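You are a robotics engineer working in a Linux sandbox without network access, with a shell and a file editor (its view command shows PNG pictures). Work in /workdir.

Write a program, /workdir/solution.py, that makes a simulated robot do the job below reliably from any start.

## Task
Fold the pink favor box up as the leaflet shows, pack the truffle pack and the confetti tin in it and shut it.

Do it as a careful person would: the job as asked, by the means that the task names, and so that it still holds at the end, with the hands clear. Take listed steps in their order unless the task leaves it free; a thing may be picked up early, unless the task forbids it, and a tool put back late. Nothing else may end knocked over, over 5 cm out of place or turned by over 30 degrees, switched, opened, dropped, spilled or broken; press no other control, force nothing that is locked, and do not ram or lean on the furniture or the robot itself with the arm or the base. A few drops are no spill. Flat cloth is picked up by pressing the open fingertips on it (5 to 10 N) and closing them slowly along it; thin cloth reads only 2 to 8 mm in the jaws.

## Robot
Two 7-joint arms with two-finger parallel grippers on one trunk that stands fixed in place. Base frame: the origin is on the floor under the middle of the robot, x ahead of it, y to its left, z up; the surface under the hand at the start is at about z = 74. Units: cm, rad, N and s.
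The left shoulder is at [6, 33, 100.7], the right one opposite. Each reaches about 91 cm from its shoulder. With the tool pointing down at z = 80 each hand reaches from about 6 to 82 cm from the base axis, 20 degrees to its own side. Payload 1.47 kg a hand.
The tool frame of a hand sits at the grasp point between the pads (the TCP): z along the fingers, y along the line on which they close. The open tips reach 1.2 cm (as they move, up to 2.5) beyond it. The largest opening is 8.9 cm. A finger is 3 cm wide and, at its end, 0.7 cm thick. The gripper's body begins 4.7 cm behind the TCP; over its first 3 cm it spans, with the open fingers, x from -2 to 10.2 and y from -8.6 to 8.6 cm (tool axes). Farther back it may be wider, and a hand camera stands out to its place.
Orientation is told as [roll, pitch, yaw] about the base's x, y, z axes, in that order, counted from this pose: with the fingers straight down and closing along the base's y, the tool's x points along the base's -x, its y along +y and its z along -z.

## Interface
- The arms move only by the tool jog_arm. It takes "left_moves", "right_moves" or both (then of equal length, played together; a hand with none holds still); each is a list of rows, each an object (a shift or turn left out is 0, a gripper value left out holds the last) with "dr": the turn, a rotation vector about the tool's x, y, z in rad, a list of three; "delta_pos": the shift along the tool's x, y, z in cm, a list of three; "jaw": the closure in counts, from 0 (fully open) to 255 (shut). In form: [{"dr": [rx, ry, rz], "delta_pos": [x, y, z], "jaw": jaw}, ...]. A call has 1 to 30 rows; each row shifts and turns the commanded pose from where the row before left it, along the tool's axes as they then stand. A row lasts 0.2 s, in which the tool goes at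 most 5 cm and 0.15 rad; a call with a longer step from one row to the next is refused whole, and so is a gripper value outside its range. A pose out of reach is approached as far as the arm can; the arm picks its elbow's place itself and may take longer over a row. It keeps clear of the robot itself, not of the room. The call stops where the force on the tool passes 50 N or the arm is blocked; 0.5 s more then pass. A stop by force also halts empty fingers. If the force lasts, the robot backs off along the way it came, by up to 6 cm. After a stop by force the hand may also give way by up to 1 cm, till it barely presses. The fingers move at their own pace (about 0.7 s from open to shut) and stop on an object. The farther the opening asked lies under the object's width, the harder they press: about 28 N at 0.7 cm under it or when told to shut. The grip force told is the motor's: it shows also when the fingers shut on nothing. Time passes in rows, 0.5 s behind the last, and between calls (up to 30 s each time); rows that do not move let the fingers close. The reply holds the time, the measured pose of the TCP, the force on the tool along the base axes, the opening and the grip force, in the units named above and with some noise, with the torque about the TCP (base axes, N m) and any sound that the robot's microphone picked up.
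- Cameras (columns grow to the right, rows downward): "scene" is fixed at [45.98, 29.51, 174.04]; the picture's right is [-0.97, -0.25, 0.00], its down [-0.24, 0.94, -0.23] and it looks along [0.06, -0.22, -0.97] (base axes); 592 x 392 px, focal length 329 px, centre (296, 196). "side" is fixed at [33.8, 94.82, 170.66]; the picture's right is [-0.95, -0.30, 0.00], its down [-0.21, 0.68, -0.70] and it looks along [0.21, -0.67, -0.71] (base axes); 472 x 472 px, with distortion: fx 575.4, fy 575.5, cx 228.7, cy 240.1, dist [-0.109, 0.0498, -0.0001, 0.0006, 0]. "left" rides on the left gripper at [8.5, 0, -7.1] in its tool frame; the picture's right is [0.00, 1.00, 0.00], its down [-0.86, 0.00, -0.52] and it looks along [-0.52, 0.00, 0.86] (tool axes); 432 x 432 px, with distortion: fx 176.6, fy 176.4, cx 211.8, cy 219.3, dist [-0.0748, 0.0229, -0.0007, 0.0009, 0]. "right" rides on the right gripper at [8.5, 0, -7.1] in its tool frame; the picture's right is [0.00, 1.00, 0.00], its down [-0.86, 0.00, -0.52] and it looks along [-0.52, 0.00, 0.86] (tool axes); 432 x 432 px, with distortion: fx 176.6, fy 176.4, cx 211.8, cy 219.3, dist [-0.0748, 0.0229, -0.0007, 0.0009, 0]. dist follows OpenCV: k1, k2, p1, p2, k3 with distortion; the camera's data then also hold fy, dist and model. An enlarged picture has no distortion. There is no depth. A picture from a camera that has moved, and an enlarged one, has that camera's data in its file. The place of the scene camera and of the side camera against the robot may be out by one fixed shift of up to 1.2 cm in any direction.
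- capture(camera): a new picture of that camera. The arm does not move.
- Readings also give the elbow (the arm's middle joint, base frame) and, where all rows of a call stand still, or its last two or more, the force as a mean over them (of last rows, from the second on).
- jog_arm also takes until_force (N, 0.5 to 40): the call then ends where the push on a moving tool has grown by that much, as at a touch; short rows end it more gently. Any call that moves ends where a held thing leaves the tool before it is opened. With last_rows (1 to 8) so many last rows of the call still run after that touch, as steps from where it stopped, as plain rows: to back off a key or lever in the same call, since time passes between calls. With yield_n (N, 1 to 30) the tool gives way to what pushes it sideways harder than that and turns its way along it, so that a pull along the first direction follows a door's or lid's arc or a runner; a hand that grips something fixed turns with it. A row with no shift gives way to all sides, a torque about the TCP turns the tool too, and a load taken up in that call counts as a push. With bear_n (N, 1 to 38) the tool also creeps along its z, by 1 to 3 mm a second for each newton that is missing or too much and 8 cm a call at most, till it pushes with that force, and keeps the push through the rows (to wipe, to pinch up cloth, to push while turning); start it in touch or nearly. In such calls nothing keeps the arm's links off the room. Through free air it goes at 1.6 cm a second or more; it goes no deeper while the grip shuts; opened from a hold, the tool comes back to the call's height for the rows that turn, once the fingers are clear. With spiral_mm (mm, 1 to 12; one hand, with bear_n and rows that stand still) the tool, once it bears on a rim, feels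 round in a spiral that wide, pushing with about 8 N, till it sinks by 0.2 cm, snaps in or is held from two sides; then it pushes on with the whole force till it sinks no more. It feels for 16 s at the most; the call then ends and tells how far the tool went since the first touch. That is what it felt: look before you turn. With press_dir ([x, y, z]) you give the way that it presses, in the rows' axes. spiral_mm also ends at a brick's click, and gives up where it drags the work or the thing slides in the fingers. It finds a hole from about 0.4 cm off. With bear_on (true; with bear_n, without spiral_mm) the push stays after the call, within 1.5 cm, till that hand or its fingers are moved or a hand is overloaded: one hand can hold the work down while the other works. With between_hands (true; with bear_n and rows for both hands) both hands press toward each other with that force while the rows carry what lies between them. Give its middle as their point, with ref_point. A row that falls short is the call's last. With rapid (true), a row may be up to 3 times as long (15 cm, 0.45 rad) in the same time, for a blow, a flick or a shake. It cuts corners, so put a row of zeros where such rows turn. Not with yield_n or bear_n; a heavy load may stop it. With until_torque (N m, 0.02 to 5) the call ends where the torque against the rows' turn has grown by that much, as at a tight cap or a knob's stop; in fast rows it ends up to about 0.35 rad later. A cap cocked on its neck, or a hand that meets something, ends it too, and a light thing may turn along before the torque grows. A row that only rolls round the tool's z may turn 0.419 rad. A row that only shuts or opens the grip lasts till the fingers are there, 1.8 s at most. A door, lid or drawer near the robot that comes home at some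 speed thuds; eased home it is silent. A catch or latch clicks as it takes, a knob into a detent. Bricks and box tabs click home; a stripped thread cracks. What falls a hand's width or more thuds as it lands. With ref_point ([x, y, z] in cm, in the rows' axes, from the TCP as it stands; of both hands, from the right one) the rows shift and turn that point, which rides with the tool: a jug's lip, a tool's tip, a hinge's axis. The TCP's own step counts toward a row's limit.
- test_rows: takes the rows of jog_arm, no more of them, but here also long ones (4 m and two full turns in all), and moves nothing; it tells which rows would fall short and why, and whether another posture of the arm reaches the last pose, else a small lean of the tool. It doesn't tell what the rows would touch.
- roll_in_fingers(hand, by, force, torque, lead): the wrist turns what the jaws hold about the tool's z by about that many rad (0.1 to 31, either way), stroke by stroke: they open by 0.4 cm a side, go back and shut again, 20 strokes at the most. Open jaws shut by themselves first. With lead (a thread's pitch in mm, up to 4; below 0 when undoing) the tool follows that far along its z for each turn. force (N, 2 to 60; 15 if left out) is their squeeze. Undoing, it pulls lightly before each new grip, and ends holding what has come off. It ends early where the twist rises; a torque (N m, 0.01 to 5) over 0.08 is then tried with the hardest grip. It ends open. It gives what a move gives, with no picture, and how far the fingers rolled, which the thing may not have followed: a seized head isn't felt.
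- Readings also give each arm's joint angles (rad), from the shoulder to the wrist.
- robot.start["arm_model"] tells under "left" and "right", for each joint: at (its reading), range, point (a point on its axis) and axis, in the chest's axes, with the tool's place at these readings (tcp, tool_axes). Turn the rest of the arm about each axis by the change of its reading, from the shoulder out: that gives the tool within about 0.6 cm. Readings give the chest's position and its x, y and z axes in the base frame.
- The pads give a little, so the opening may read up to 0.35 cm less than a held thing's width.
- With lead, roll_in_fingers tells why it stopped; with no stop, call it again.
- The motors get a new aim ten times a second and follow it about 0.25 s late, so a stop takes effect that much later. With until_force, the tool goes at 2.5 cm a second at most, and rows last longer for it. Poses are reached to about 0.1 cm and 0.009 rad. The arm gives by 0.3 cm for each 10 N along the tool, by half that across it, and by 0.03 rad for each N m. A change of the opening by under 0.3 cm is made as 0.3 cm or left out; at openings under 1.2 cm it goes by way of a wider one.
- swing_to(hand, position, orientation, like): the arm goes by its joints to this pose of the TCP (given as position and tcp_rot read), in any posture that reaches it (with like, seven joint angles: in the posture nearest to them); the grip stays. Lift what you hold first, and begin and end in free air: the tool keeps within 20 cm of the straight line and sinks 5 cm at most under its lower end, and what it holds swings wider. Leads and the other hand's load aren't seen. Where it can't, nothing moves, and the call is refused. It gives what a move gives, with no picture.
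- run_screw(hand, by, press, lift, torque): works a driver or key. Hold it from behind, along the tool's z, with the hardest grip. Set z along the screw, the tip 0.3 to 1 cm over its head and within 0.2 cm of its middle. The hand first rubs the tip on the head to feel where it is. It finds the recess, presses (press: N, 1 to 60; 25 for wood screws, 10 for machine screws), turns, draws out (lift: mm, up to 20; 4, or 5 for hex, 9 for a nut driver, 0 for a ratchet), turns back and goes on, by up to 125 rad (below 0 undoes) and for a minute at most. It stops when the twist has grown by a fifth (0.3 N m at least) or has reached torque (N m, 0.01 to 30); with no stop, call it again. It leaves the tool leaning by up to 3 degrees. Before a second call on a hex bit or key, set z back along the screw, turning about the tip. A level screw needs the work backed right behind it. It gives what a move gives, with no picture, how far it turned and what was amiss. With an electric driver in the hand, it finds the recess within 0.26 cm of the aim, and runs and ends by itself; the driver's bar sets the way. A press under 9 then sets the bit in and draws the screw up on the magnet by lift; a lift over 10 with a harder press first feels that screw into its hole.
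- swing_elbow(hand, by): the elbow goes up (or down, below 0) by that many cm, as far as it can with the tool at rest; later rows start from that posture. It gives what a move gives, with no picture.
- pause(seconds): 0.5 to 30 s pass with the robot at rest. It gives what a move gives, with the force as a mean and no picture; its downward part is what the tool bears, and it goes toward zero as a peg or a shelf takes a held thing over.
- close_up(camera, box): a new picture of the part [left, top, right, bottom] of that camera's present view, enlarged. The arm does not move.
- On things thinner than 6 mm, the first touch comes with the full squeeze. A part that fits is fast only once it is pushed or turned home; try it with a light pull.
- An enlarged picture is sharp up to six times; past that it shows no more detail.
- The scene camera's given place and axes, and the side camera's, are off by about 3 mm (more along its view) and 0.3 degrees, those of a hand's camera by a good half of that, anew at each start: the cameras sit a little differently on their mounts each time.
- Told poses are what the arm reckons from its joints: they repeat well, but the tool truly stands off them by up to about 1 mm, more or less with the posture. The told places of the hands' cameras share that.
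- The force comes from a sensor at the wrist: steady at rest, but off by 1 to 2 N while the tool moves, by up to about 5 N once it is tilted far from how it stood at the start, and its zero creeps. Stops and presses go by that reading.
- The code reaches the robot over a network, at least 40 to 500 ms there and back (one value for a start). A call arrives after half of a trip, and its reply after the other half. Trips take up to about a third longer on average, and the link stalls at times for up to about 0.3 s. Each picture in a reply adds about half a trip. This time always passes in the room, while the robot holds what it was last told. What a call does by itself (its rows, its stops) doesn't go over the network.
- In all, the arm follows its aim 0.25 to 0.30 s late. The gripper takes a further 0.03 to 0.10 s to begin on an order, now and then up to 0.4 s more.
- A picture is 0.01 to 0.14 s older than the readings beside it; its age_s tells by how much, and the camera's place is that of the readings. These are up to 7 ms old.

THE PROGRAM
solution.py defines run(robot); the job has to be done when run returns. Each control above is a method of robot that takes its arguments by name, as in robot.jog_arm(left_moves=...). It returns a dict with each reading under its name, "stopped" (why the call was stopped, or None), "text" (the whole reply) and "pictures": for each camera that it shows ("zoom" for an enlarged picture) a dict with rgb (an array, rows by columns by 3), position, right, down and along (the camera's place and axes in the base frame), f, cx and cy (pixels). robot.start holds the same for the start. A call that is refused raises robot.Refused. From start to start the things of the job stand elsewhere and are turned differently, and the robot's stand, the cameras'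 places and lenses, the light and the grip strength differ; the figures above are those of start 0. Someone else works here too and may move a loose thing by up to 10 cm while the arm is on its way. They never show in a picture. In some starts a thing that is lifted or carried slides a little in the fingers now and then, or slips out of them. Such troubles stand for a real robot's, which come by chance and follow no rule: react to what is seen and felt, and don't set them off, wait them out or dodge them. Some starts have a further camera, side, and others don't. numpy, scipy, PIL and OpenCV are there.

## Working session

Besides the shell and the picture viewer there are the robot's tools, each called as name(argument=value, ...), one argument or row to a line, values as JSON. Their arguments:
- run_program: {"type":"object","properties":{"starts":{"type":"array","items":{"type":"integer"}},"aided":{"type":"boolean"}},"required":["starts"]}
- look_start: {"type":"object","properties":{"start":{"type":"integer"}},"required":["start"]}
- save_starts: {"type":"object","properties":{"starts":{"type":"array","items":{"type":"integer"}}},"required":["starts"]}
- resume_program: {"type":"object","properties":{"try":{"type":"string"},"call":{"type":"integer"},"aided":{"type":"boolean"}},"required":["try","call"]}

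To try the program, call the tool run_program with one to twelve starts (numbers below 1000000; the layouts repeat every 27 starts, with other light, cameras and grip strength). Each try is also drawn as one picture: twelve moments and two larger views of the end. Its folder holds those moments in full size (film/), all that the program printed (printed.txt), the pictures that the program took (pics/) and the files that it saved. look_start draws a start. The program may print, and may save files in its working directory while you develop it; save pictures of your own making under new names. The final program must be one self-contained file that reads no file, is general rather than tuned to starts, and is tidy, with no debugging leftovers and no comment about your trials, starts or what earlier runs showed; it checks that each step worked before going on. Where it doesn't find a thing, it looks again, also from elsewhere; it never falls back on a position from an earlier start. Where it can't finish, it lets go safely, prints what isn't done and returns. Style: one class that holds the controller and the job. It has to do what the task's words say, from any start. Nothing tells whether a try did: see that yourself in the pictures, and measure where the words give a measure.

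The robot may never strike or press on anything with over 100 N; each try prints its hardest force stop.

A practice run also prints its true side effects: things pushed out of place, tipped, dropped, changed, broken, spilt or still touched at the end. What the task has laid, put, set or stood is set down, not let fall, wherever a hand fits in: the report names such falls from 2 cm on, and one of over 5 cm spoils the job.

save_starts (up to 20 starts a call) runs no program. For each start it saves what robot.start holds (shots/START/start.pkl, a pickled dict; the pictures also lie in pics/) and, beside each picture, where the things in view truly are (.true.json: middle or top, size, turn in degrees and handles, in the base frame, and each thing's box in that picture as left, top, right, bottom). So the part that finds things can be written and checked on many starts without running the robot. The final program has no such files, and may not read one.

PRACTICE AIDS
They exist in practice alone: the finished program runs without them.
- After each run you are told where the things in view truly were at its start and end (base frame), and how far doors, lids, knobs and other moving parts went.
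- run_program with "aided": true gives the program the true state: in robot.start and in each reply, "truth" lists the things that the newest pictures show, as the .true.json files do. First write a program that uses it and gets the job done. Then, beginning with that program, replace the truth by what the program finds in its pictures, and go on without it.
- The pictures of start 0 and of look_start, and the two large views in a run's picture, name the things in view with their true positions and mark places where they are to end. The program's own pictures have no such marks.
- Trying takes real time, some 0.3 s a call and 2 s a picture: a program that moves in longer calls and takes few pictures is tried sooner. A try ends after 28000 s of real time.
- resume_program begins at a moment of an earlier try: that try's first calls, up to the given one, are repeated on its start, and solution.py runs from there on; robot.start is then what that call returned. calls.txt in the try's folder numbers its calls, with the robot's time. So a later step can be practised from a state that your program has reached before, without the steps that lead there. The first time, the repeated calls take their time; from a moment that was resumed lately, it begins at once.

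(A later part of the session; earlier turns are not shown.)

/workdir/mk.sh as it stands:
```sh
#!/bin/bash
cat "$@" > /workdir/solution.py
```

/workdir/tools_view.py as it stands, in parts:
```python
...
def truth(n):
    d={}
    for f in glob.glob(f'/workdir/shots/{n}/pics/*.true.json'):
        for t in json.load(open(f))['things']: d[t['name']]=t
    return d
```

View /workdir/tmp/a.png

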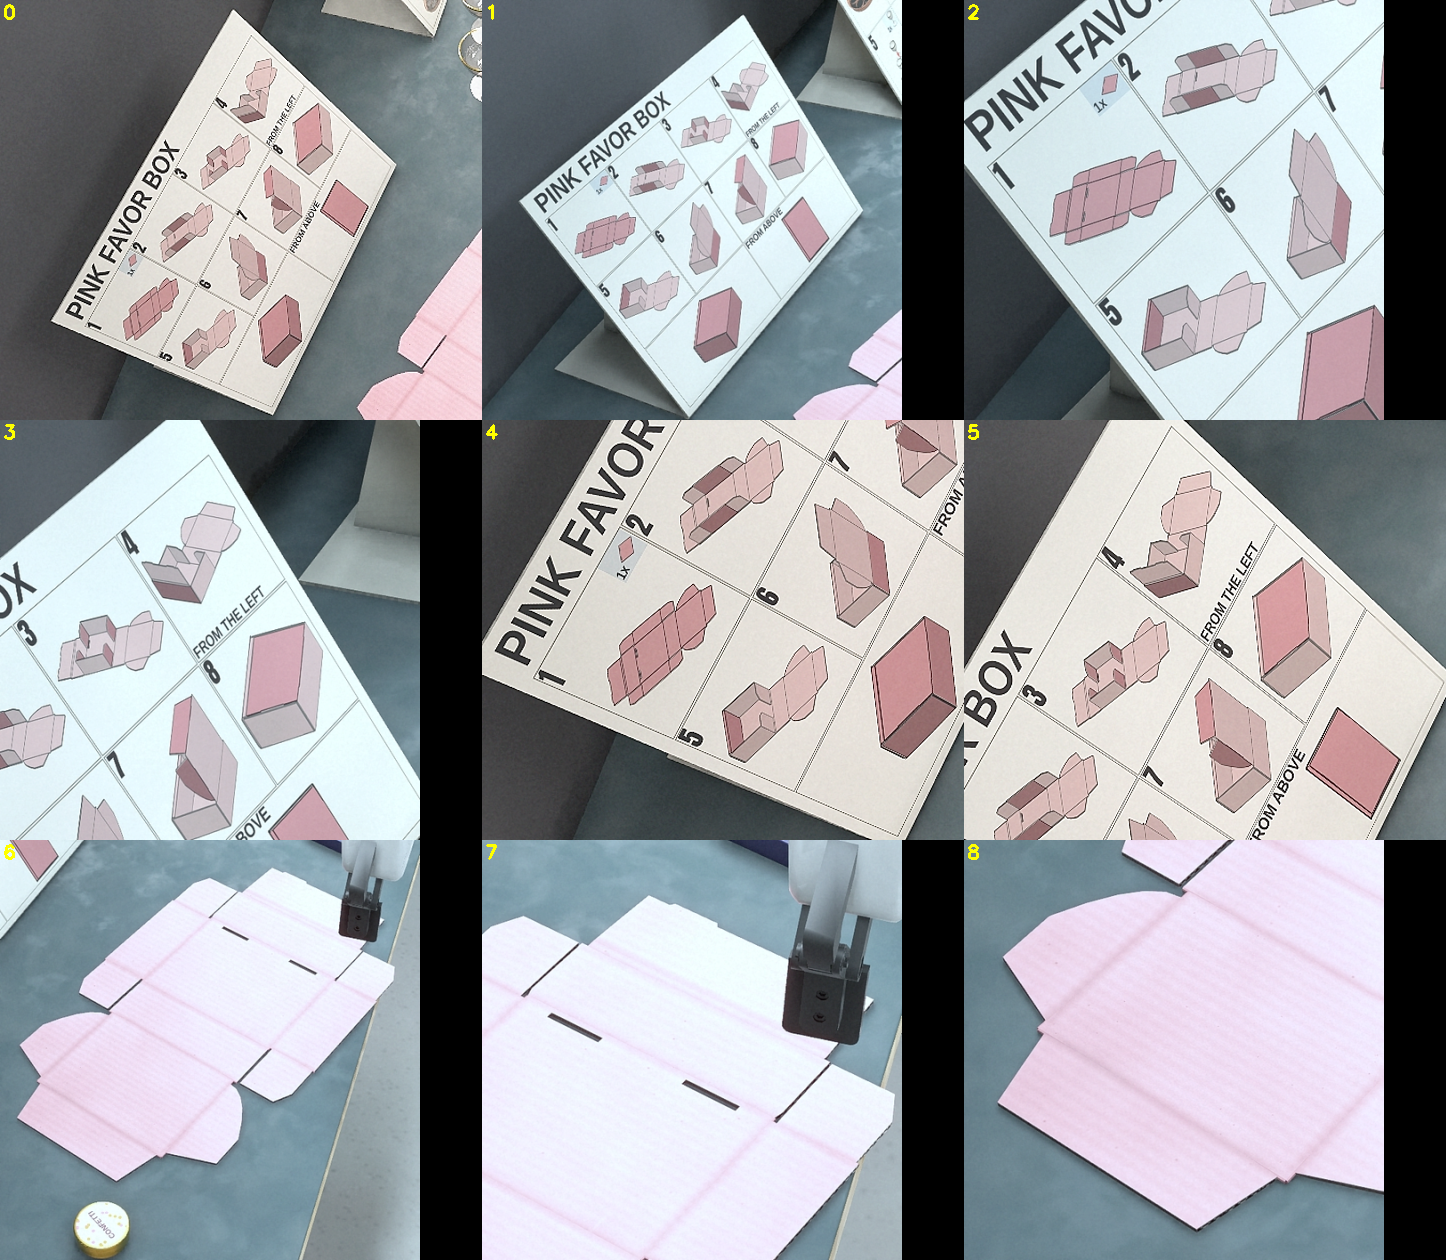

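```bash
cd /workdir
cat > core.py <<'EOF'
import re

import cv2
import numpy as np
from scipy.spatial.transform import Rotation as Rot

np.set_printoptions(suppress=True, precision=2, linewidth=160)
TOOL_DOWN = np.diag([-1.0, 1.0, -1.0])
UP = np.array([0.0, 0.0, 1.0])
OPEN = 8.9


def turn(axis, degrees):
    return Rot.from_euler(axis, degrees, degrees=True).as_matrix()


def unit(v):
    v = np.asarray(v, float)
    return v / np.linalg.norm(v)


def heading(azimuth):
    return turn('z', azimuth)[:, 0]


def stance(camera, toward=0.0, lean=0.0):
    """Fingers down, the camera at one azimuth, the body leant toward another."""
    upright = turn('z', camera) @ np.diag([1.0, -1.0, -1.0])
    return turn('z', toward) @ turn('y', lean) @ turn('z', -toward) @ upright


def tip_reach(width):
    """How far the fingertips stand beyond the TCP at this opening."""
    return np.sqrt(5.5 ** 2 - (width / 2 - 1) ** 2) - 3.02


def project(picture, points):
    d = np.asarray(points, float) - picture['position']
    depth = d @ picture['along']
    x, y = d @ picture['right'] / depth, d @ picture['down'] / depth
    if picture.get('dist') is not None:
        k1, k2, p1, p2, k3 = picture['dist']
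        r = x * x + y * y
        s = 1 + k1 * r + k2 * r * r + k3 * r ** 3
        x, y = x * s + 2 * p1 * x * y + p2 * (r + 2 * x * x), y * s + p1 * (r + 2 * y * y) + 2 * p2 * x * y
    return np.stack([picture['cx'] + picture['f'] * x, picture['cy'] + picture.get('fy', picture['f']) * y], -1)


class Trouble(Exception):
    pass


class Base:
    def __init__(self, robot):
        self.robot = robot
        self.reading = robot.start
        self.truth, self.views = {}, {}
        self.note(robot.start)
        self.aim = {hand: self.pose(hand) for hand in ('left', 'right')}
        self.width = {hand: self.reading[hand + '_gripper_width'] for hand in ('left', 'right')}
        self.table = 74.0

    def note(self, reply):
        if 'left_position' in reply:
            self.reading = reply
        for name, picture in reply.get('pictures', {}).items():
            if name in ('scene', 'side'):
                self.views[name] = picture
        for thing in reply.get('truth') or []:
            self.truth[thing['name']] = thing
        return reply

    def pose(self, hand):
        rotation = Rot.from_euler('xyz', self.reading[hand + '_tcp_rot']).as_matrix() @ TOOL_DOWN
        return np.array(self.reading[hand + '_position'], float), rotation

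    def set_frame(self, origin, yaw):
        """Box axes: X away from the robot, Y toward the lid; mirrored where the lid lies to the right."""
        self.origin = np.array([origin[0], origin[1], self.table])
        self.yaw = yaw
        self.mirror = 1.0 if np.cos(np.radians(yaw)) > 0 else -1.0
        self.axes = turn('z', yaw) @ np.diag([self.mirror, 1.0, 1.0])
        self.fore, self.aft = ('right', 'left') if self.mirror > 0 else ('left', 'right')

    def world(self, point):
        return self.origin + np.asarray(point, float) @ self.axes.T

    def place(self, point, attitude, width=0.0, finger=None):
        """Waypoint with the fingertips' middle, or the pad tip of the finger on the side `finger`, at a box point."""
        offset = np.array([0.0, 0.0, tip_reach(width)])
        if finger is not None:
            offset[1] = np.sign(attitude[:, 1] @ finger) * width / 2
        rotation = self.axes @ attitude @ np.diag([1.0, self.mirror, 1.0])
        return self.world(np.asarray(point, float) - attitude @ offset), rotation, width

    def tip(self, hand, finger=None, aimed=False):
        """Box point of the fingertips' middle or of one pad tip."""
        position, rotation = self.aim[hand] if aimed else self.pose(hand)
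        width = self.width[hand] if aimed else self.reading[hand + '_gripper_width']
        point = position + rotation[:, 2] * tip_reach(width)
        if finger is not None:
            point = point + rotation[:, 1] * np.sign(rotation[:, 1] @ self.axes @ finger) * width / 2
        return (point - self.origin) @ self.axes

    def force(self, hand):
        return np.array(self.reading[hand + '_contact_force']) @ self.axes

    def move(self, paths, step=4.0, twist=0.14, **options):
        """Run each hand through its waypoints, together; tells whether a touch ended the move."""
        paths = {hand: path if isinstance(path, list) else [path] for hand, path in paths.items()}
        rows = {hand: [] for hand in paths}
        poses = {hand: [(*self.aim[hand], self.width[hand])] for hand in paths}
        for i in range(max(map(len, paths.values()))):
            legs = {}
            for hand, path in paths.items():
                (p0, r0, w0), (p1, r1, w1) = poses[hand][-1], path[min(i, len(path) - 1)]
                legs[hand] = p1 - p0, Rot.from_matrix(r0.T @ r1).as_rotvec(), w1 - w0
            count = int(np.ceil(max(max(np.linalg.norm(dp) / step, np.linalg.norm(dr) / twist, abs(dw) / step / 2, 0.5)
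                                    for dp, dr, dw in legs.values()) - 1e-6))
            for hand, (dp, dr, dw) in legs.items():
                for _ in range(count):
                    p, r, w = poses[hand][-1]
                    row = {'delta_pos': (r.T @ dp / count).tolist(), 'dr': (dr / count).tolist()}
                    if abs(dw) > 1e-6:
                        row['jaw'] = int(np.clip(round(255 * (1 - (w + dw / count) / OPEN)), 0, 255))
                    rows[hand].append(row)
                    poses[hand].append((p + dp / count, r @ Rot.from_rotvec(dr / count).as_matrix(), w + dw / count))
        total = len(next(iter(rows.values())))
        for first in range(0, total, 30):
            last = min(first + 30, total)
            reply = self.note(self.robot.jog_arm(**{h + '_moves': r[first:last] for h, r in rows.items()}, **options))
            stop = reply['stopped']
            if stop:
                last = first + int(re.search(r'row (\d+)', stop).group(1))
            for hand in paths:
                *self.aim[hand], self.width[hand] = poses[hand][last]
                line = poses[hand][last][0] - poses[hand][last - 1][0]
                if stop and 'on the row' in stop and np.linalg.norm(line) > 1e-6:
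                    line = unit(line)
                    self.aim[hand][0] = self.aim[hand][0] + line * (line @ (self.pose(hand)[0] - self.aim[hand][0]))
                elif stop:
                    self.aim[hand] = self.pose(hand)
            if 'out of reach' in reply['text']:
                print(reply['text'][:400])
                raise Trouble('a place is out of reach')
            if stop and 'as much as was asked' not in stop:
                raise Trouble('the arm was stopped: ' + stop)
            if stop:
                return True
        return False

    def shifted(self, hand, by):
        position, rotation = self.aim[hand]
        return position + self.axes @ np.asarray(by, float), rotation, self.width[hand]

    def steer(self, wishes, directions=np.eye(3), tolerance=1.2, tries=8, give=0.04):
        """Nudge the hands till the forces on them along these box directions are as wished."""
        for _ in range(tries):
            errors = {hand: np.asarray(wish) - directions @ self.force(hand) for hand, wish in wishes.items()}
            if max(np.abs(e).max() for e in errors.values()) < tolerance:
                return True
            self.move({hand: self.shifted(hand, -give * e @ directions) for hand, e in errors.items()}, step=0.4)
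        return False

    # ---- development helpers
    def arm_fk(self, hand, q):
        m = self.model[hand]
        R = np.eye(3); t = np.zeros(3); P = []; A = []
        Q = Rot.from_rotvec(m['axis'] * (q - m['at'])[:, None]).as_matrix()
        for i in range(7):
            P.append(R @ m['point'][i] + t); A.append(R @ m['axis'][i])
            t = t + R @ (m['point'][i] - Q[i] @ m['point'][i]); R = R @ Q[i]
        return R @ m['tcp'] + t, R @ m['R'], np.array(P), np.array(A)

    def load_model(self, start):
        chest = np.array(start['chest position']); self.model = {}
        for hand, m in start['arm_model'].items():
            if hand in ('left', 'right'):
                ax = np.array(m['axis'])
                self.model[hand] = dict(at=np.array(m['at']), range=np.array(m['range']), point=np.array(m['point']) + chest,
                                        axis=ax / np.linalg.norm(ax, axis=1)[:, None], tcp=np.array(m['tcp']) + chest,
                                        R=Rot.from_matrix(np.array(m['tool_axes']).T).as_matrix())

    def posture(self, hand, p, R, rest=np.array([0.3, 0.3, 0, 1.8, 0, 1.1, 0]), q=None):
        q = np.array(rest if q is None else q, float); lo, hi = self.model[hand]['range'].T
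        for i in range(80):
            t, Q, P, A = self.arm_fk(hand, q)
            e = np.r_[(p - t) / 30, Rot.from_matrix(R @ Q.T).as_rotvec()]
            J = np.vstack([np.cross(A, t - P).T / 30, A.T])
            Ji = J.T @ np.linalg.inv(J @ J.T + 1e-4 * np.eye(6))
            d = Ji @ e
            if i < 70:
                d += (np.eye(7) - Ji @ J) @ ((rest - q) * np.array([.1, .1, .3, .1, .1, .1, 0]))
            if np.abs(d).max() < 1e-4 and np.linalg.norm(e) < 1e-3:
                break
            q = np.clip(q + d * min(1, 0.3 / np.abs(d).max()), lo, hi)
        return q, np.linalg.norm(e)

    def swing(self, hand, waypoint):
        position, rotation, width = waypoint
        like, miss = self.posture(hand, position, rotation)
        self.note(self.robot.swing_to(hand=hand, position=position.tolist(), like=like.tolist(),
                                      orientation=Rot.from_matrix(rotation @ TOOL_DOWN.T).as_euler('xyz').tolist()))
        self.aim[hand] = position, rotation
        if abs(width - self.width[hand]) > 0.1:
            self.move({hand: waypoint}, step=5)

    def zoom(self, cam, point=(0, 5, 0), half=24):
        if cam in ('left', 'right'):
            return self.note(self.robot.capture(camera=cam))['pictures'][cam]
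        if cam not in self.views:
            self.note(self.robot.capture(camera=cam))
        p = self.views[cam]; P = self.world(point); uv = project(p, P); H, W = p['rgb'].shape[:2]
        k = half * p['f'] / ((P - p['position']) @ p['along']); kx = k * W / H
        box = [int(max(0, uv[0] - kx)), int(max(0, uv[1] - k)), int(min(W, uv[0] + kx)), int(min(H, uv[1] + k))]
        return self.note(self.robot.close_up(camera=cam, box=box))['pictures']['zoom']

    def true_frame(self):
        b = self.truth['pink favor box']
        self.set_frame(b['centre'], b['yaw'])

    def show(self, label, cam='side', point=(0, 5, 0), half=24):
        if cam:
            self.zoom(cam, point, half)
        b = self.truth['pink favor box']
        short = lambda n: ''.join(w[0] for w in n[15:].split()) + ('d' if n.endswith(' lid') else '')
        angles = ' '.join(f"{short(k)}={v['now']:.0f}" for k, v in sorted(self.truth.items()) if 'now' in v and abs(v['now']) > 0.5)
        print(f"{self.reading['time_s']:.0f}s {label}: {angles} | box {b['centre']} {b['yaw']} {b['tilt']}")

    def feel(self, label, hand, finger=None):
        print(f"   {label} {hand} tip {self.tip(hand, finger)} F {self.force(hand)} w {self.reading[hand + '_gripper_width']} g {self.reading[hand + '_grip_force']}")
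EOF
cat > ops.py <<'EOF'


class Job(Base):
    def drag(self, centre, yaw):
        spots = {self.fore: (np.array([-2.0, -9.0, 0]), stance(-90, -90, 15)), self.aft: (np.array([-2.0, 17.0, 0]), stance(90, 90, 15))}
        for hand, (spot, att) in spots.items():
            self.swing(hand, self.place(spot + 16 * UP, att, 4.0))
        self.move({h: self.place(s + 1.5 * UP, a, 4.0) for h, (s, a) in spots.items()})
        self.move({h: self.place(s + 0.15 * UP, a, 4.0) for h, (s, a) in spots.items()}, step=0.4)
        self.steer({h: (0, 0, 8) for h in spots})
        for h in spots: self.feel('drag', h)
        held = {h: (self.tip(h, aimed=True), a) for h, (s, a) in spots.items()}
        o0, y0 = self.origin[:2].copy(), self.yaw
        paths = {h: [] for h in spots}
        for t in np.linspace(0, 1, 7)[1:]:
            self.set_frame(o0 + t * (np.array(centre) - o0), y0 + t * (yaw - y0))
            for h, (s, a) in held.items():
                paths[h].append(self.place(s, a, 4.0))
        self.move(paths, step=1.0)
        for h in spots: self.feel('dragged', h)
        self.move({h: self.shifted(h, 0.7 * UP) for h in spots}, step=0.3)
        self.move({h: self.shifted(h, 12 * UP) for h in spots})

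    def hold(self, hand, spot, toward, lean=50, force=25):
        att = stance(toward + 180, toward, lean)
        spot = np.array([*spot, 0.0])
        self.swing(hand, self.place(spot + 14 * UP + 5 * heading(toward), att))
        self.move({hand: self.place(spot + 2.5 * UP, att)})
        self.move({hand: self.place(spot, att)}, step=0.25, until_force=3)
        self.steer({hand: (0, 0, force)}, give=0.05)
        self.feel('hold', hand)

    def unhold(self, hand):
        self.steer({hand: (0, 0, 4)}, tolerance=4, give=0.05)
        self.move({hand: self.shifted(hand, 1.0 * UP)}, step=0.3)
        self.move({hand: self.shifted(hand, 13 * UP)})

    def start_edge(self, hand, hinge, azimuth, length, camera, preload=9.0, angle=28):
        """Rub a flap's edge up from the table with a pad, so that it stays a little raised."""
        out = heading(azimuth); att = stance(camera, azimuth, 2.5)
        at = lambda r, z: self.place(hinge + r * out + z * UP, att, OPEN, out)
        self.move({hand: [at(length + 0.7, 7), at(length + 0.7, 0.8)]})
        self.move({hand: [at(length + 0.7, -0.15), at(length - 0.15, -0.15)]}, step=0.25)
        self.feel('edge', hand, out)
        ok = self.steer({hand: (preload, 2.5)}, np.array([out, UP]), tolerance=1.0, give=0.035)
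        self.feel('preload %s' % ok, hand, out)
        aim = self.tip(hand, out, aimed=True) - hinge
        r, z = aim @ out, aim[2]
        arc = np.radians(np.linspace(0, angle, 7)[1:])
        self.move({hand: [at(r * np.cos(a), z * np.cos(a) + r * np.sin(a)) for a in arc]}, step=0.8)
        self.feel('lifted', hand, out)
        top = self.tip(hand, out)[2]
        self.move({hand: [at(length + 0.3, top - 0.5), at(length + 1.0, 1.0)]}, step=1.0)

    def bend(self, hand, hinge, azimuth, length, camera, angle, rest=8.0, lean=2.5, low=0.15):
        out = heading(azimuth); att = stance(camera, azimuth, lean)
        at = lambda r, z, w=OPEN, a=att: self.place(hinge + r * out + z * UP, a, w, out)
        self.move({hand: at(length + 1.0, low)}, step=1.5)
        self.move({hand: at(length - 0.15, low)}, step=0.3)
        ok = self.steer({hand: (5.0,)}, out[None], tolerance=1.5, give=0.045)
        self.feel('rehook %s' % ok, hand, out)
        r = (self.tip(hand, out, aimed=True) - hinge) @ out
        drop = length * np.sin(np.radians(rest)) - low
        path = []
        for a in np.radians(np.linspace(rest, 60, 8)[1:]):
            path.append(at(r * np.cos(a) / np.cos(np.radians(rest)), (r + 0.3) * np.sin(a) - drop))
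        self.move({hand: path}, step=0.8)
        self.feel('60', hand, out)
        radius = length - 1.7
        upright = stance(camera, azimuth, 2.5)
        polar = lambda a: at(radius * np.cos(a) + 0.15 * np.sin(a), 0.15 + radius * np.sin(a) - 0.15 * np.cos(a), OPEN, upright)
        arc = np.radians(np.linspace(85, angle, 6))
        self.move({hand: [polar(a) for a in arc]}, step=0.8)
        self.feel('over', hand, out)
        self.show('over')
        self.move({hand: [polar(a) for a in arc[::-1]] + [at(3.5, radius, OPEN, upright), at(3.5, 9, OPEN, upright)]}, step=1.5)

    def fold_ear(self, hand, side, end):
        """Sweep an ear round with one finger, then nip it against its side wall."""
        att = stance(90 * end)
        inward = np.array([-side, 0.0, 0.0])
        at = lambda u, v, w, z=2.2: self.place((side * (8.65 - u), end * (6.35 + v), z), att, w, inward)
        self.move({hand: [at(-4.4, 4.2, 1.5, 9), at(-4.4, 4.2, 1.5)]})
        sweep = [at(-1.5, 4.2, 3.5), at(1.3, 4.2, 6.5), at(2.6, 3.2, 6.5), at(3.2, 1.6, 6.5), at(3.2, 0.0, 6.5), at(2.6, -1.4, 6.0), at(1.9, -2.4, 4.0)]
        self.move({hand: sweep[:4]}, step=0.8)
        self.feel('ear 90', hand, inward); self.show('ear90')
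        self.move({hand: sweep[4:] + [at(1.15, -2.6, 1.4)]}, step=0.8)
        self.feel('ear nip', hand, inward); self.show('nip')
        self.move({hand: sweep[:1:-1]}, step=1.2)
        self.move({hand: at(2.6, 3.2, 6.5, 9)})
EOF
cat > e.py <<'EOF'


def run(robot):
    j = Job(robot); j.load_model(robot.start); j.true_frame()
    j.drag((48, -3), 0)
    j.show('dragged'); j.true_frame()
    j.hold(j.fore, (0, -5), -90)
    hand = j.aft
    j.swing(hand, j.place((0, 8, 16), stance(90), OPEN))
    far = (np.array([8.65, 3, 0]), 0, 5.75, 90)
    j.start_edge(hand, *far); j.show('started')
    j.bend(hand, *far, 133); j.show('far side')
    near = (np.array([-8.65, 3, 0]), 180, 5.75, 90)
    j.move({hand: j.place((-15.5, 3, 8), stance(90, 180, 12), OPEN, heading(180))})
    j.bend(hand, *near, 133, rest=0, lean=12, low=-0.9); j.show('near side')
    j.true_frame()
    for side in (-1, 1):
        j.fold_ear(hand, side, 1); j.show('ear')
EOF
./mk.sh core.py ops.py e.py
```

```text
(no output)
```

run_program(
  starts=[20],
  aided=true,
)

```text
start 20: the program crashed; ended at 20 s after 9 calls; force stops 0; side effects: favor front is still touched; favor lid is still touched; picture: runs/018_start20/film.png
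truly, at the start (base frame, cm): pink favor box middle [56.3, -4.6, 74.1], turned 0.0 degrees; truffle pack middle [54.7, -32.8, 74.9], turned 177.0 degrees; pink favor box inside top [56.3, -4.5, 74.3], turned 0.0 degrees; confetti tin middle [70.2, 27.6, 74.9], turned -93.0 degrees; pink favor box left front ear middle [44.8, -13.9, 74.1], turned to -0.0 degrees (shut 90.0, open 0.0); pink favor box inner wall middle [56.3, -20.5, 74.1], turned to -0.0 degrees (shut 90.0, open 0.0); pink favor box wall top middle [56.3, -17.4, 74.1], turned to -0.0 degrees (shut 90.0, open 0.0); pink favor box front wall middle [56.3, -14.2, 74.1], turned to -0.0 degrees (shut 90.0, open 0.0); pink favor box left side middle [44.8, -4.6, 74.1], turned to -0.0 degrees (shut 90.0, open 0.0); coupe glass middle [54.1, -41.7, 78.4], turned -90.0 degrees; pink favor box left back ear middle [44.8, 4.6, 74.1], turned to 0.0 degrees (shut 90.0, open 0.0); coupe glass middle [51.5, -51.5, 78.4], turned -90.0 degrees; pink favor box right front ear middle [67.8, -13.9, 74.1], turned to -0.0 degrees (shut 90.0, open 0.0); coupe glass middle [61.9, -48.1, 78.4], turned -90.0 degrees; coupe glass middle [69.3, -41.2, 78.4], turned -90.0 degrees; pink favor box back wall middle [56.3, 4.9, 74.1], turned to -0.0 degrees (shut 90.0, open 0.0)
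truly, at the end (base frame, cm): pink favor box middle [56.3, -4.6, 74.2], turned 0.0 degrees; truffle pack middle [54.7, -32.8, 74.9], turned 177.0 degrees; pink favor box inside top [56.3, -4.5, 74.3], turned 0.0 degrees; confetti tin middle [70.2, 27.6, 74.9], turned -93.0 degrees; pink favor box front wall middle [56.3, -14.2, 74.1], turned to -0.0 degrees (shut 90.0, open 0.0); pink favor box lid middle [56.3, 13.9, 74.1], turned to 0.0 degrees (shut 90.0, open 0.0); pink favor box wall top middle [56.3, -17.4, 74.2], turned to 0.1 degrees (shut 90.0, open 0.0); pink favor box inner wall middle [56.3, -20.5, 74.2], turned to -0.0 degrees (shut 90.0, open 0.0); pink favor box back wall middle [56.3, 4.9, 74.2], turned to -0.0 degrees (shut 90.0, open 0.0); pink favor box left lid wing middle [46.0, 14.2, 74.2], turned to 0.0 degrees (shut 90.0, open 0.0); pink favor box lid flap middle [56.3, 22.4, 74.2], turned to 0.0 degrees (shut 90.0, open 0.0); pink favor box left front ear middle [44.8, -13.9, 74.2], turned to 0.0 degrees (shut 90.0, open 0.0); pink favor box right lid wing middle [66.6, 14.2, 74.2], turned to 0.0 degrees (shut 90.0, open 0.0); pink favor box left back ear middle [44.8, 4.6, 74.2], turned to 0.0 degrees (shut 90.0, open 0.0); pink favor box right front ear middle [67.8, -13.9, 74.2], turned to 0.0 degrees (shut 90.0, open 0.0); pink favor box left side middle [44.8, -4.6, 74.2], turned to 0.0 degrees (shut 90.0, open 0.0)
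truly, parts that move: pink favor box left front ear turns from 90 (shut) to 0 (open) degrees: -0 at the start, -0 to -0 on the way, 0 at the end; pink favor box inner wall turns from 90 (shut) to 0 (open) degrees: -0 at the start, -0 to -0 on the way, -0 at the end; pink favor box wall top turns from 90 (shut) to 0 (open) degrees: -0 at the start, -0 to 0.1 on the way, 0.1 at the end; pink favor box front wall turns from 90 (shut) to 0 (open) degrees: -0 at the start, -0 to -0 on the way, -0 at the end; pink favor box left side turns from 90 (shut) to 0 (open) degrees: -0 at the start, -0 to -0 on the way, 0 at the end; pink favor box left back ear turns from 90 (shut) to 0 (open) degrees: 0 at the start, 0 to 0 on the way, 0 at the end; pink favor box right front ear turns from 90 (shut) to 0 (open) degrees: -0 at the start, -0 to -0 on the way, 0 at the end; pink favor box back wall turns from 90 (shut) to 0 (open) degrees: -0 at the start, -0 to -0 on the way, -0 at the end
Traceback (most recent call last):
  File "solution.py", line 326, in run
    j.drag((48, -3), 0)
    ~~~~~~^^^^^^^^^^^^^
  File "solution.py", line 241, in drag
    self.steer({h: (0, 0, 8) for h in spots})
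    ~~~~~~~~~~^^^^^^^^^^^^^^^^^^^^^^^^^^^^^^^
  File "solution.py", line 162, in steer
    self.move({hand: self.shifted(hand, -give * e @ directions) for hand, e in errors.items()}, step=0.4)
    ~~~~~~~~~^^^^^^^^^^^^^^^^^^^^^^^^^^^^^^^^^^^^^^^^^^^^^^^^^^^^^^^^^^^^^^^^^^^^^^^^^^^^^^^^^^^^^^^^^^^^
  File "solution.py", line 147, in move
    raise Trouble('the arm was stopped: ' + stop)
<run_path>.Trouble: the arm was stopped: stopped in row 1 (right hand): the held thing left the tool; the commanded pose is now the measured one
```

```bash
cd /workdir && cut -c1-400 runs/018_start20/calls.txt
```

```text
1 5.5 s swing_to
2 7.1 s jog_arm
3 9.9 s swing_to
4 12.4 s jog_arm
5 14.2 s jog_arm
6 15.9 s jog_arm
7 17.6 s jog_arm
8 18.8 s jog_arm
9 20.2 s jog_arm
```

View /workdir/runs/018_start20/film.png

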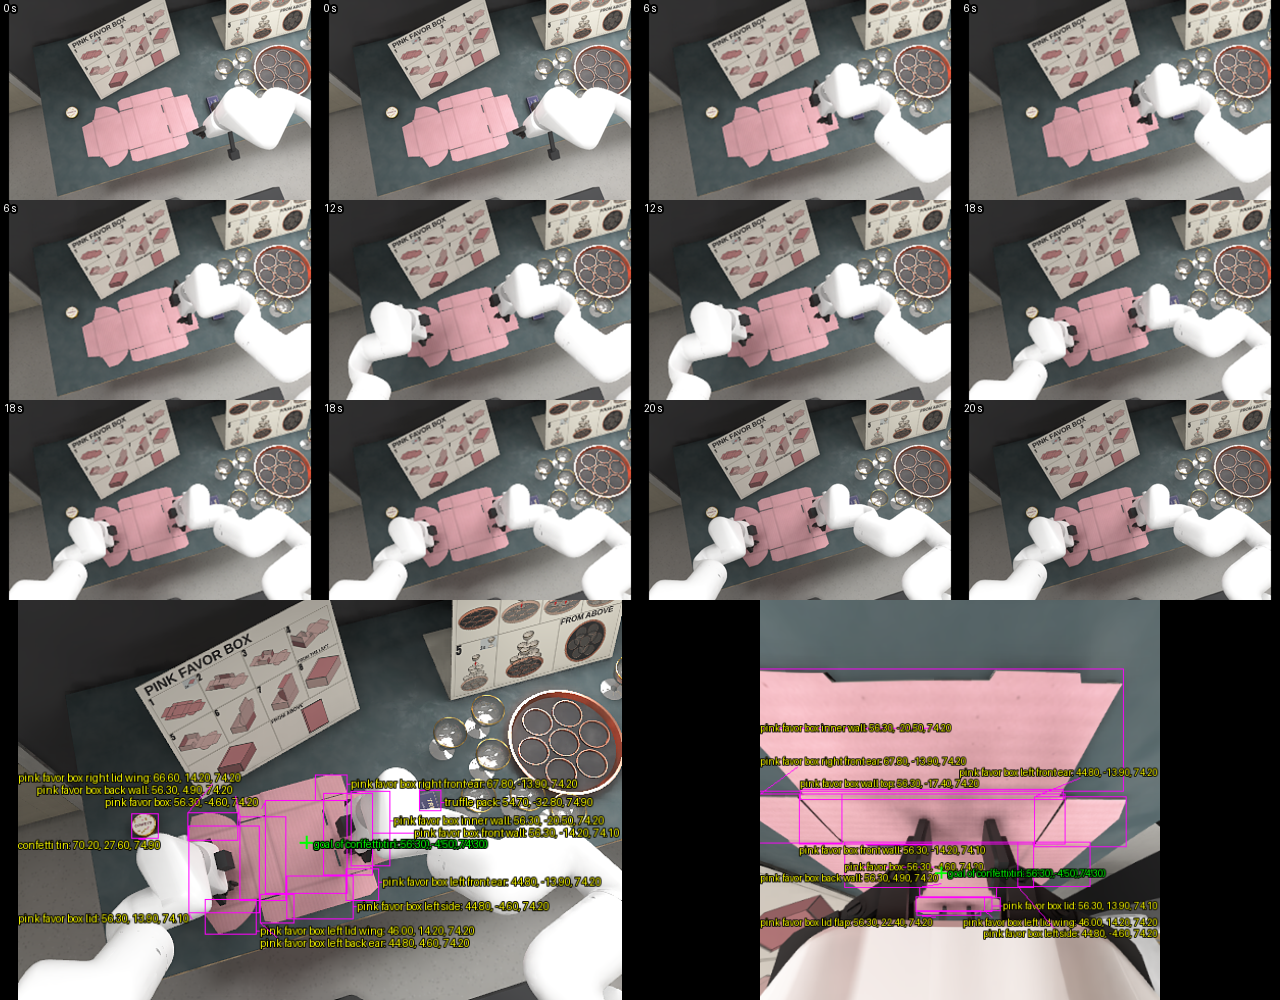

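```bash
cd /workdir && python3 - <<'EOF'
s=open('core.py').read()
a=s.index('    def move(self'); b=s.index('    def shifted(')
s=s[:a]+'''    def move(self, paths, step=4.0, twist=0.14, carrying=False, **options):
        """Run each hand through its waypoints, together; tells whether a touch ended the move."""
        paths = {hand: path if isinstance(path, list) else [path] for hand, path in paths.items()}
        poses = {hand: [(*self.aim[hand], self.width[hand])] for hand in paths}
        for i in range(max(map(len, paths.values()))):
            legs = {}
            for hand, path in paths.items():
                (p0, r0, w0), (p1, r1, w1) = poses[hand][-1], path[min(i, len(path) - 1)]
                legs[hand] = p1 - p0, Rot.from_matrix(r0.T @ r1).as_rotvec(), w1 - w0
            count = int(np.ceil(max(max(np.linalg.norm(dp) / step, np.linalg.norm(dr) / twist, abs(dw) / step / 2, 0.5)
                                    for dp, dr, dw in legs.values()) - 1e-6))
            for hand, (dp, dr, dw) in legs.items():
                p, r, w = poses[hand][-1]
                poses[hand] += [(p + t * dp, r @ Rot.from_rotvec(t * dr).as_matrix(), w + t * dw)
                                for t in np.arange(1, count + 1) / count]
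        done, total = 0, len(next(iter(poses.values()))) - 1
        while done < total:
            last = min(done + 30, total)
            rows = {hand + '_moves': self.rows(hand, poses[hand][done + 1:last + 1]) for hand in poses}
            reply = self.note(self.robot.jog_arm(**rows, **options))
            stop = reply['stopped'] or ''
            done = done + int(re.search(r'row (\\d+)', stop).group(1)) if stop else last
            former = dict(self.aim)
            for hand in poses:
                *self.aim[hand], self.width[hand] = poses[hand][done]
            if stop:
                self.resync(poses, done, 'on the row' in stop)
            if 'out of reach' in reply['text']:
                print(reply['text'][:400])
                raise Trouble('a place is out of reach')
            if 'as much as was asked' in stop:
                return True
            if 'left the tool' in stop and not carrying:
                print('      (resume)', stop)
                self.move({hand: poses[hand][done] if hand in poses else (*former[hand], self.width[hand])
                           for hand in self.aim}, step, twist)
            elif stop:
                raise Trouble('the arm was ' + stop)
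        return False

    def rows(self, hand, poses):
        rows, (p0, r0), w0 = [], self.aim[hand], self.width[hand]
        for p, r, w in poses:
            rows.append({'delta_pos': (r0.T @ (p - p0)).tolist(), 'dr': Rot.from_matrix(r0.T @ r).as_rotvec().tolist()})
            if abs(w - w0) > 1e-6:
                rows[-1]['jaw'] = int(np.clip(round(255 * (1 - w / OPEN)), 0, 255))
            p0, r0, w0 = p, r, w
        return rows

    def resync(self, poses, row, on_line):
        """After a stop the robot aims where it stands, or at the nearest point of the row that it was in."""
        for hand in self.aim:
            line = poses[hand][row][0] - poses[hand][row - 1][0] if hand in poses else np.zeros(3)
            if on_line and np.linalg.norm(line) > 1e-6:
                position, rotation = self.aim[hand]
                self.aim[hand] = position + unit(line) * (unit(line) @ (self.pose(hand)[0] - position)), rotation
            else:
                self.aim[hand] = self.pose(hand)

'''+s[b:]
open('core.py','w').write(s)
EOF
cat > p.sh <<'EOF'
#!/bin/bash
d=$(ls -d /workdir/runs/* | tail -1); cat $d/printed.txt
EOF
chmod +x p.sh; ./mk.sh core.py ops.py e.py
```

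```text
(no output)
```

run_program(
  starts=[20],
  aided=true,
)

```text
start 20: the program ran to its end; ended at 132 s after 71 calls; force stops 0; side effects: favor is still touched; picture: runs/019_start20/film.png
truly, at the start (base frame, cm): pink favor box middle [56.3, -4.6, 74.1], turned 0.0 degrees; truffle pack middle [54.7, -32.8, 74.9], turned 177.0 degrees; pink favor box inside top [56.3, -4.5, 74.3], turned 0.0 degrees; confetti tin middle [70.2, 27.6, 74.9], turned -93.0 degrees; pink favor box left front ear middle [44.8, -13.9, 74.1], turned to -0.0 degrees (shut 90.0, open 0.0); pink favor box inner wall middle [56.3, -20.5, 74.1], turned to -0.0 degrees (shut 90.0, open 0.0); pink favor box wall top middle [56.3, -17.4, 74.1], turned to -0.0 degrees (shut 90.0, open 0.0); pink favor box front wall middle [56.3, -14.2, 74.1], turned to -0.0 degrees (shut 90.0, open 0.0); pink favor box left side middle [44.8, -4.6, 74.1], turned to -0.0 degrees (shut 90.0, open 0.0); coupe glass middle [54.1, -41.7, 78.4], turned -90.0 degrees; pink favor box left back ear middle [44.8, 4.6, 74.1], turned to 0.0 degrees (shut 90.0, open 0.0); coupe glass middle [51.5, -51.5, 78.4], turned -90.0 degrees; pink favor box right front ear middle [67.8, -13.9, 74.1], turned to -0.0 degrees (shut 90.0, open 0.0); coupe glass middle [61.9, -48.1, 78.4], turned -90.0 degrees; coupe glass middle [69.3, -41.2, 78.4], turned -90.0 degrees; pink favor box back wall middle [56.3, 4.9, 74.1], turned to -0.0 degrees (shut 90.0, open 0.0)
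truly, at the end (base frame, cm): pink favor box middle [50.7, -3.9, 74.2], turned -6.0 degrees; truffle pack middle [54.7, -32.8, 74.9], turned 177.0 degrees; pink favor box inside top [50.7, -3.8, 74.3], turned -6.0 degrees; confetti tin middle [70.2, 27.6, 74.9], turned -93.0 degrees; pink favor box front wall middle [49.8, -13.4, 74.2], turned to 0.6 degrees (shut 90.0, open 0.0); pink favor box wall top middle [49.5, -16.6, 74.2], turned to 1.2 degrees (shut 90.0, open 0.0); pink favor box right back ear middle [61.4, 4.3, 76.8], turned to 1.3 degrees (shut 90.0, open 0.0); pink favor box inner wall middle [49.1, -19.7, 74.3], turned to -0.0 degrees (shut 90.0, open 0.0); pink favor box left front ear middle [40.4, -12.2, 76.9], turned to -1.2 degrees (shut 90.0, open 0.0); pink favor box right front ear middle [59.6, -14.1, 76.8], turned to 1.1 degrees (shut 90.0, open 0.0); pink favor box left side middle [41.4, -3.0, 76.9], turned to 74.3 degrees (shut 90.0, open 0.0); pink favor box right side middle [60.5, -4.9, 76.7], turned to 64.8 degrees (shut 90.0, open 0.0); pink favor box back wall middle [51.7, 5.5, 74.2], turned to -0.0 degrees (shut 90.0, open 0.0); pink favor box right lid wing middle [62.9, 13.8, 74.2], turned to 0.1 degrees (shut 90.0, open 0.0); pink favor box lid middle [52.6, 14.5, 74.2], turned to 0.0 degrees (shut 90.0, open 0.0); pink favor box left back ear middle [42.6, 6.2, 77.0], turned to 6.4 degrees (shut 90.0, open 0.0)
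truly, parts that move: pink favor box left front ear turns from 90 (shut) to 0 (open) degrees: -0 at the start, -2 to -0 on the way, -1.2 at the end; pink favor box inner wall turns from 90 (shut) to 0 (open) degrees: -0 at the start, -0 to -0 on the way, -0 at the end; pink favor box wall top turns from 90 (shut) to 0 (open) degrees: -0 at the start, -0 to 1.6 on the way, 1.2 at the end; pink favor box front wall turns from 90 (shut) to 0 (open) degrees: -0 at the start, -0 to 2.1 on the way, 0.6 at the end; pink favor box left side turns from 90 (shut) to 0 (open) degrees: -0 at the start, -0 to 134.2 on the way, 74.3 at the end; pink favor box left back ear turns from 90 (shut) to 0 (open) degrees: 0 at the start, -0.1 to 26.1 on the way, 6.4 at the end; pink favor box right front ear turns from 90 (shut) to 0 (open) degrees: -0 at the start, -0 to 1.1 on the way, 1.1 at the end; pink favor box back wall turns from 90 (shut) to 0 (open) degrees: -0 at the start, -12 to -0 on the way, -0 at the end
   drag right tip [-1.92 -8.97  0.71] F [-0.4 -0.5  7.8] w 4.03 g 1.1
   drag left tip [-1.99 16.98  0.6 ] F [-1.  -0.2  8. ] w 4.07 g 1.1
   dragged right tip [-1.66 -9.06  0.67] F [ 2.3 -2.3  6.4] w 4.07 g 0.9
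   dragged left tip [-1.78 16.99  0.59] F [ 1.8 -0.6  6.8] w 4.11 g 1.0
28s dragged:  | box [50.1, -3.3, 74.2] -1.0 0
   hold right tip [-0.   -5.03  1.45] F [ 0.79  0.51 24.7 ] w 0.0 g 21.1
   edge left tip [14.26  2.97 -0.12] F [-0.31  0.59  1.8 ] w 8.88 g 0.3
   preload True left tip [14.05  3.16 -0.12] F [ 8.6  -0.15  1.7 ] w 8.92 g 1.6
   lifted left tip [13.42  3.33  2.03] F [ 7.39  0.83 -0.4 ] w 8.88 g 1.2
66s started: rs=6 | box [49.8, -3.2, 74.2] 1.0 0
   rehook True left tip [13.85  3.06  0.36] F [4.6  0.08 0.3 ] w 8.88 g 1.0
   60 left tip [11.48  3.05  4.28] F [4.89 0.39 1.9 ] w 8.88 g 1.1
   over left tip [6.01 2.97 3.45] F [1.59 0.53 2.7 ] w 8.88 g 0.8
79s over: rs=123 | box [49.8, -3.2, 74.1] 1.0 0
83s far side: rs=65 | box [49.8, -3.2, 74.2] 1.0 0
   rehook True left tip [-14.62   3.06  -0.95] F [-5.63  1.4   0.8 ] w 8.88 g 0.6
   60 left tip [-11.61   3.08   4.21] F [-1.73  1.47 -1.3 ] w 8.88 g 1.0
   over left tip [-6.02  2.96  3.25] F [-3.11  0.75  0.8 ] w 8.88 g 1.3
98s over: ls=134 rs=65 | box [49.8, -3.2, 74.1] 1.0 0
102s near side: ls=71 rs=65 | box [49.8, -3.2, 74.2] 1.0 0
   ear 90 left tip [-5.55  8.87  2.07] F [-7.84 15.14  4.5 ] w 6.55 g 0.0
108s ear90: bw=-12 fw=2 lbe=26 lfe=-2 ls=116 ld=9 rfe=1 rs=54 wt=2 | box [50.4, -3.6, 74.6] -1.0 3
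   ear nip left tip [-7.53  3.76  2.22] F [-2.69  0.85  0.3 ] w 1.44 g 0.0
111s nip: bw=-1 fw=1 lbe=5 lfe=-1 ls=111 rfe=1 rs=50 wt=1 | box [50.5, -3.7, 74.2] -2.0 0
116s ear: fw=1 lbe=6 lfe=-1 ls=74 rfe=1 rs=50 wt=1 | box [50.5, -3.7, 74.2] -2.0 0
   ear 90 left tip [5.54 8.03 2.27] F [ 0.61  0.49 -0.1 ] w 6.47 g 0.4
123s ear90: fw=1 lbe=6 lfe=-1 ls=74 rbe=3 rfe=1 rs=66 wt=1 | box [50.5, -3.7, 74.1] -2.0 0
   ear nip left tip [7.95 4.31 2.3 ] F [ 7.48  4.27 -0.2 ] w 1.59 g 4.8
127s nip: bw=-2 fw=1 lbe=6 lfe=-1 ls=74 ld=1 rbe=7 rfe=1 rs=111 wt=1 | box [50.7, -4.0, 74.2] -6.0 1
132s ear: fw=1 lbe=6 lfe=-1 ls=74 rbe=1 rfe=1 rs=65 wt=1 | box [50.7, -4.0, 74.2] -6.0 0
```

```bash
cd /workdir && python3 - <<'EOF'
s=open('ops.py').read()
a=s.index('    def fold_ear(')
s=s[:a]+'''    def fold_ear(self, hand, side, end, angle=163, gap=0.7, radius=4.3, depth=2.8):
        """Take an ear loosely between the pads from above and turn it round its crease."""
        camera = -90 * end * side
        hinge = np.array([side * 9.2, end * 6.35, depth])

        def at(a, width=gap, lift=0.0, out=0.0):
            a *= side * end
            return self.place(hinge + radius * heading(90 * end + a) + (side * out, 0, lift), stance(camera + a), width)
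        self.swing(hand, at(0, 4.5, 13, 1.0))
        self.move({hand: [at(0, 4.5, 5, 1.0), at(0, 4.5, 0, 1.0)]}, step=2)
        self.move({hand: at(0)}, step=0.6)
        self.feel('ear grip', hand)
        for a0, a1 in ((0, 40), (40, 90), (90, 140), (140, angle)):
            self.move({hand: [at(a) for a in np.linspace(a0, a1, 1 + (a1 - a0) // 7)[1:]]})
            self.feel('ear %d T %s' % (a1, self.reading[hand + '_ft_torque']), hand)
            if a1 > 80: self.show('ear')
        self.move({hand: [at(a) for a in np.linspace(angle, 80, 12)[1:]]})
        self.move({hand: at(80, 2.5)})
        self.move({hand: at(80, 2.5, 9)})
'''
open('ops.py','w').write(s)
EOF
grep -n "" runs/019_start20/calls.txt | sed -n 45,60p
cat > e.py <<'EOF'


def run(robot):
    j = Job(robot); j.load_model(robot.start); j.true_frame()
    j.hold(j.fore, (0, -5), -90)
    hand = j.aft
    for lean, w, toward in ((0, 0, 90), (15, 4, 90), (30, 0, 0)):
        att = stance(90, toward, lean)
        j.swing(hand, j.place((0, 18, 12), att, w))
        j.move({hand: j.place((0, 18, 2), att, w)})
        j.move({hand: j.place((0, 18, 0.2), att, w)}, step=0.3)
        j.steer({hand: (0, 0, 7)}); j.feel('press', hand)
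        for d in ((-1, 0, 0), (-1, 0, 0), (-1, 0, 0), (0, 1, 0), (0, 1, 0)):
            j.move({hand: j.shifted(hand, d)}, step=0.5); j.feel('slide', hand)
        j.move({hand: j.shifted(hand, 10 * UP)})
    j.show('slid'); j.true_frame()
    j.swing(hand, j.place((0, 8, 16), stance(90), OPEN))
    far = (np.array([8.65, 3, 0]), 0, 5.75, 90)
    j.start_edge(hand, *far); j.show('started'); j.true_frame()
    j.bend(hand, *far, 137); j.show('far side')
    near = (np.array([-8.65, 3, 0]), 180, 5.75, 90)
    j.move({hand: j.place((-15.5, 3, 8), stance(90, 180, 2.5), OPEN, heading(180))})
    j.start_edge(hand, *near); j.show('started'); j.true_frame()
    j.bend(hand, *near, 137); j.show('near side')
    j.unhold(j.fore); j.true_frame()
    j.hold(j.fore, (3, -15), -90, force=12)
    for side in (-1, 1):
        j.fold_ear(hand, side, 1); j.show('ear done'); j.true_frame()
    j.unhold(j.fore)
    j.hold(j.aft, (3, 16), 90, force=12)
    for side in (-1, 1):
        j.fold_ear(j.fore, side, -1); j.show('ear done'); j.true_frame()
    j.unhold(j.aft)
EOF
./mk.sh core.py ops.py e.py
```

```text
45:45 83.0 s jog_arm
46:46 83.5 s close_up
47:47 86.4 s jog_arm
48:48 88.6 s jog_arm
49:49 90.3 s jog_arm
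50:50 91.5 s jog_arm
51:51 95.2 s jog_arm
52:52 98.0 s jog_arm
53:53 98.5 s close_up
54:54 102.3 s jog_arm
55:55 102.7 s close_up
56:56 105.0 s jog_arm
57:57 108.2 s jog_arm
58:58 108.6 s close_up
59:59 111.4 s jog_arm
60:60 111.9 s close_up
```

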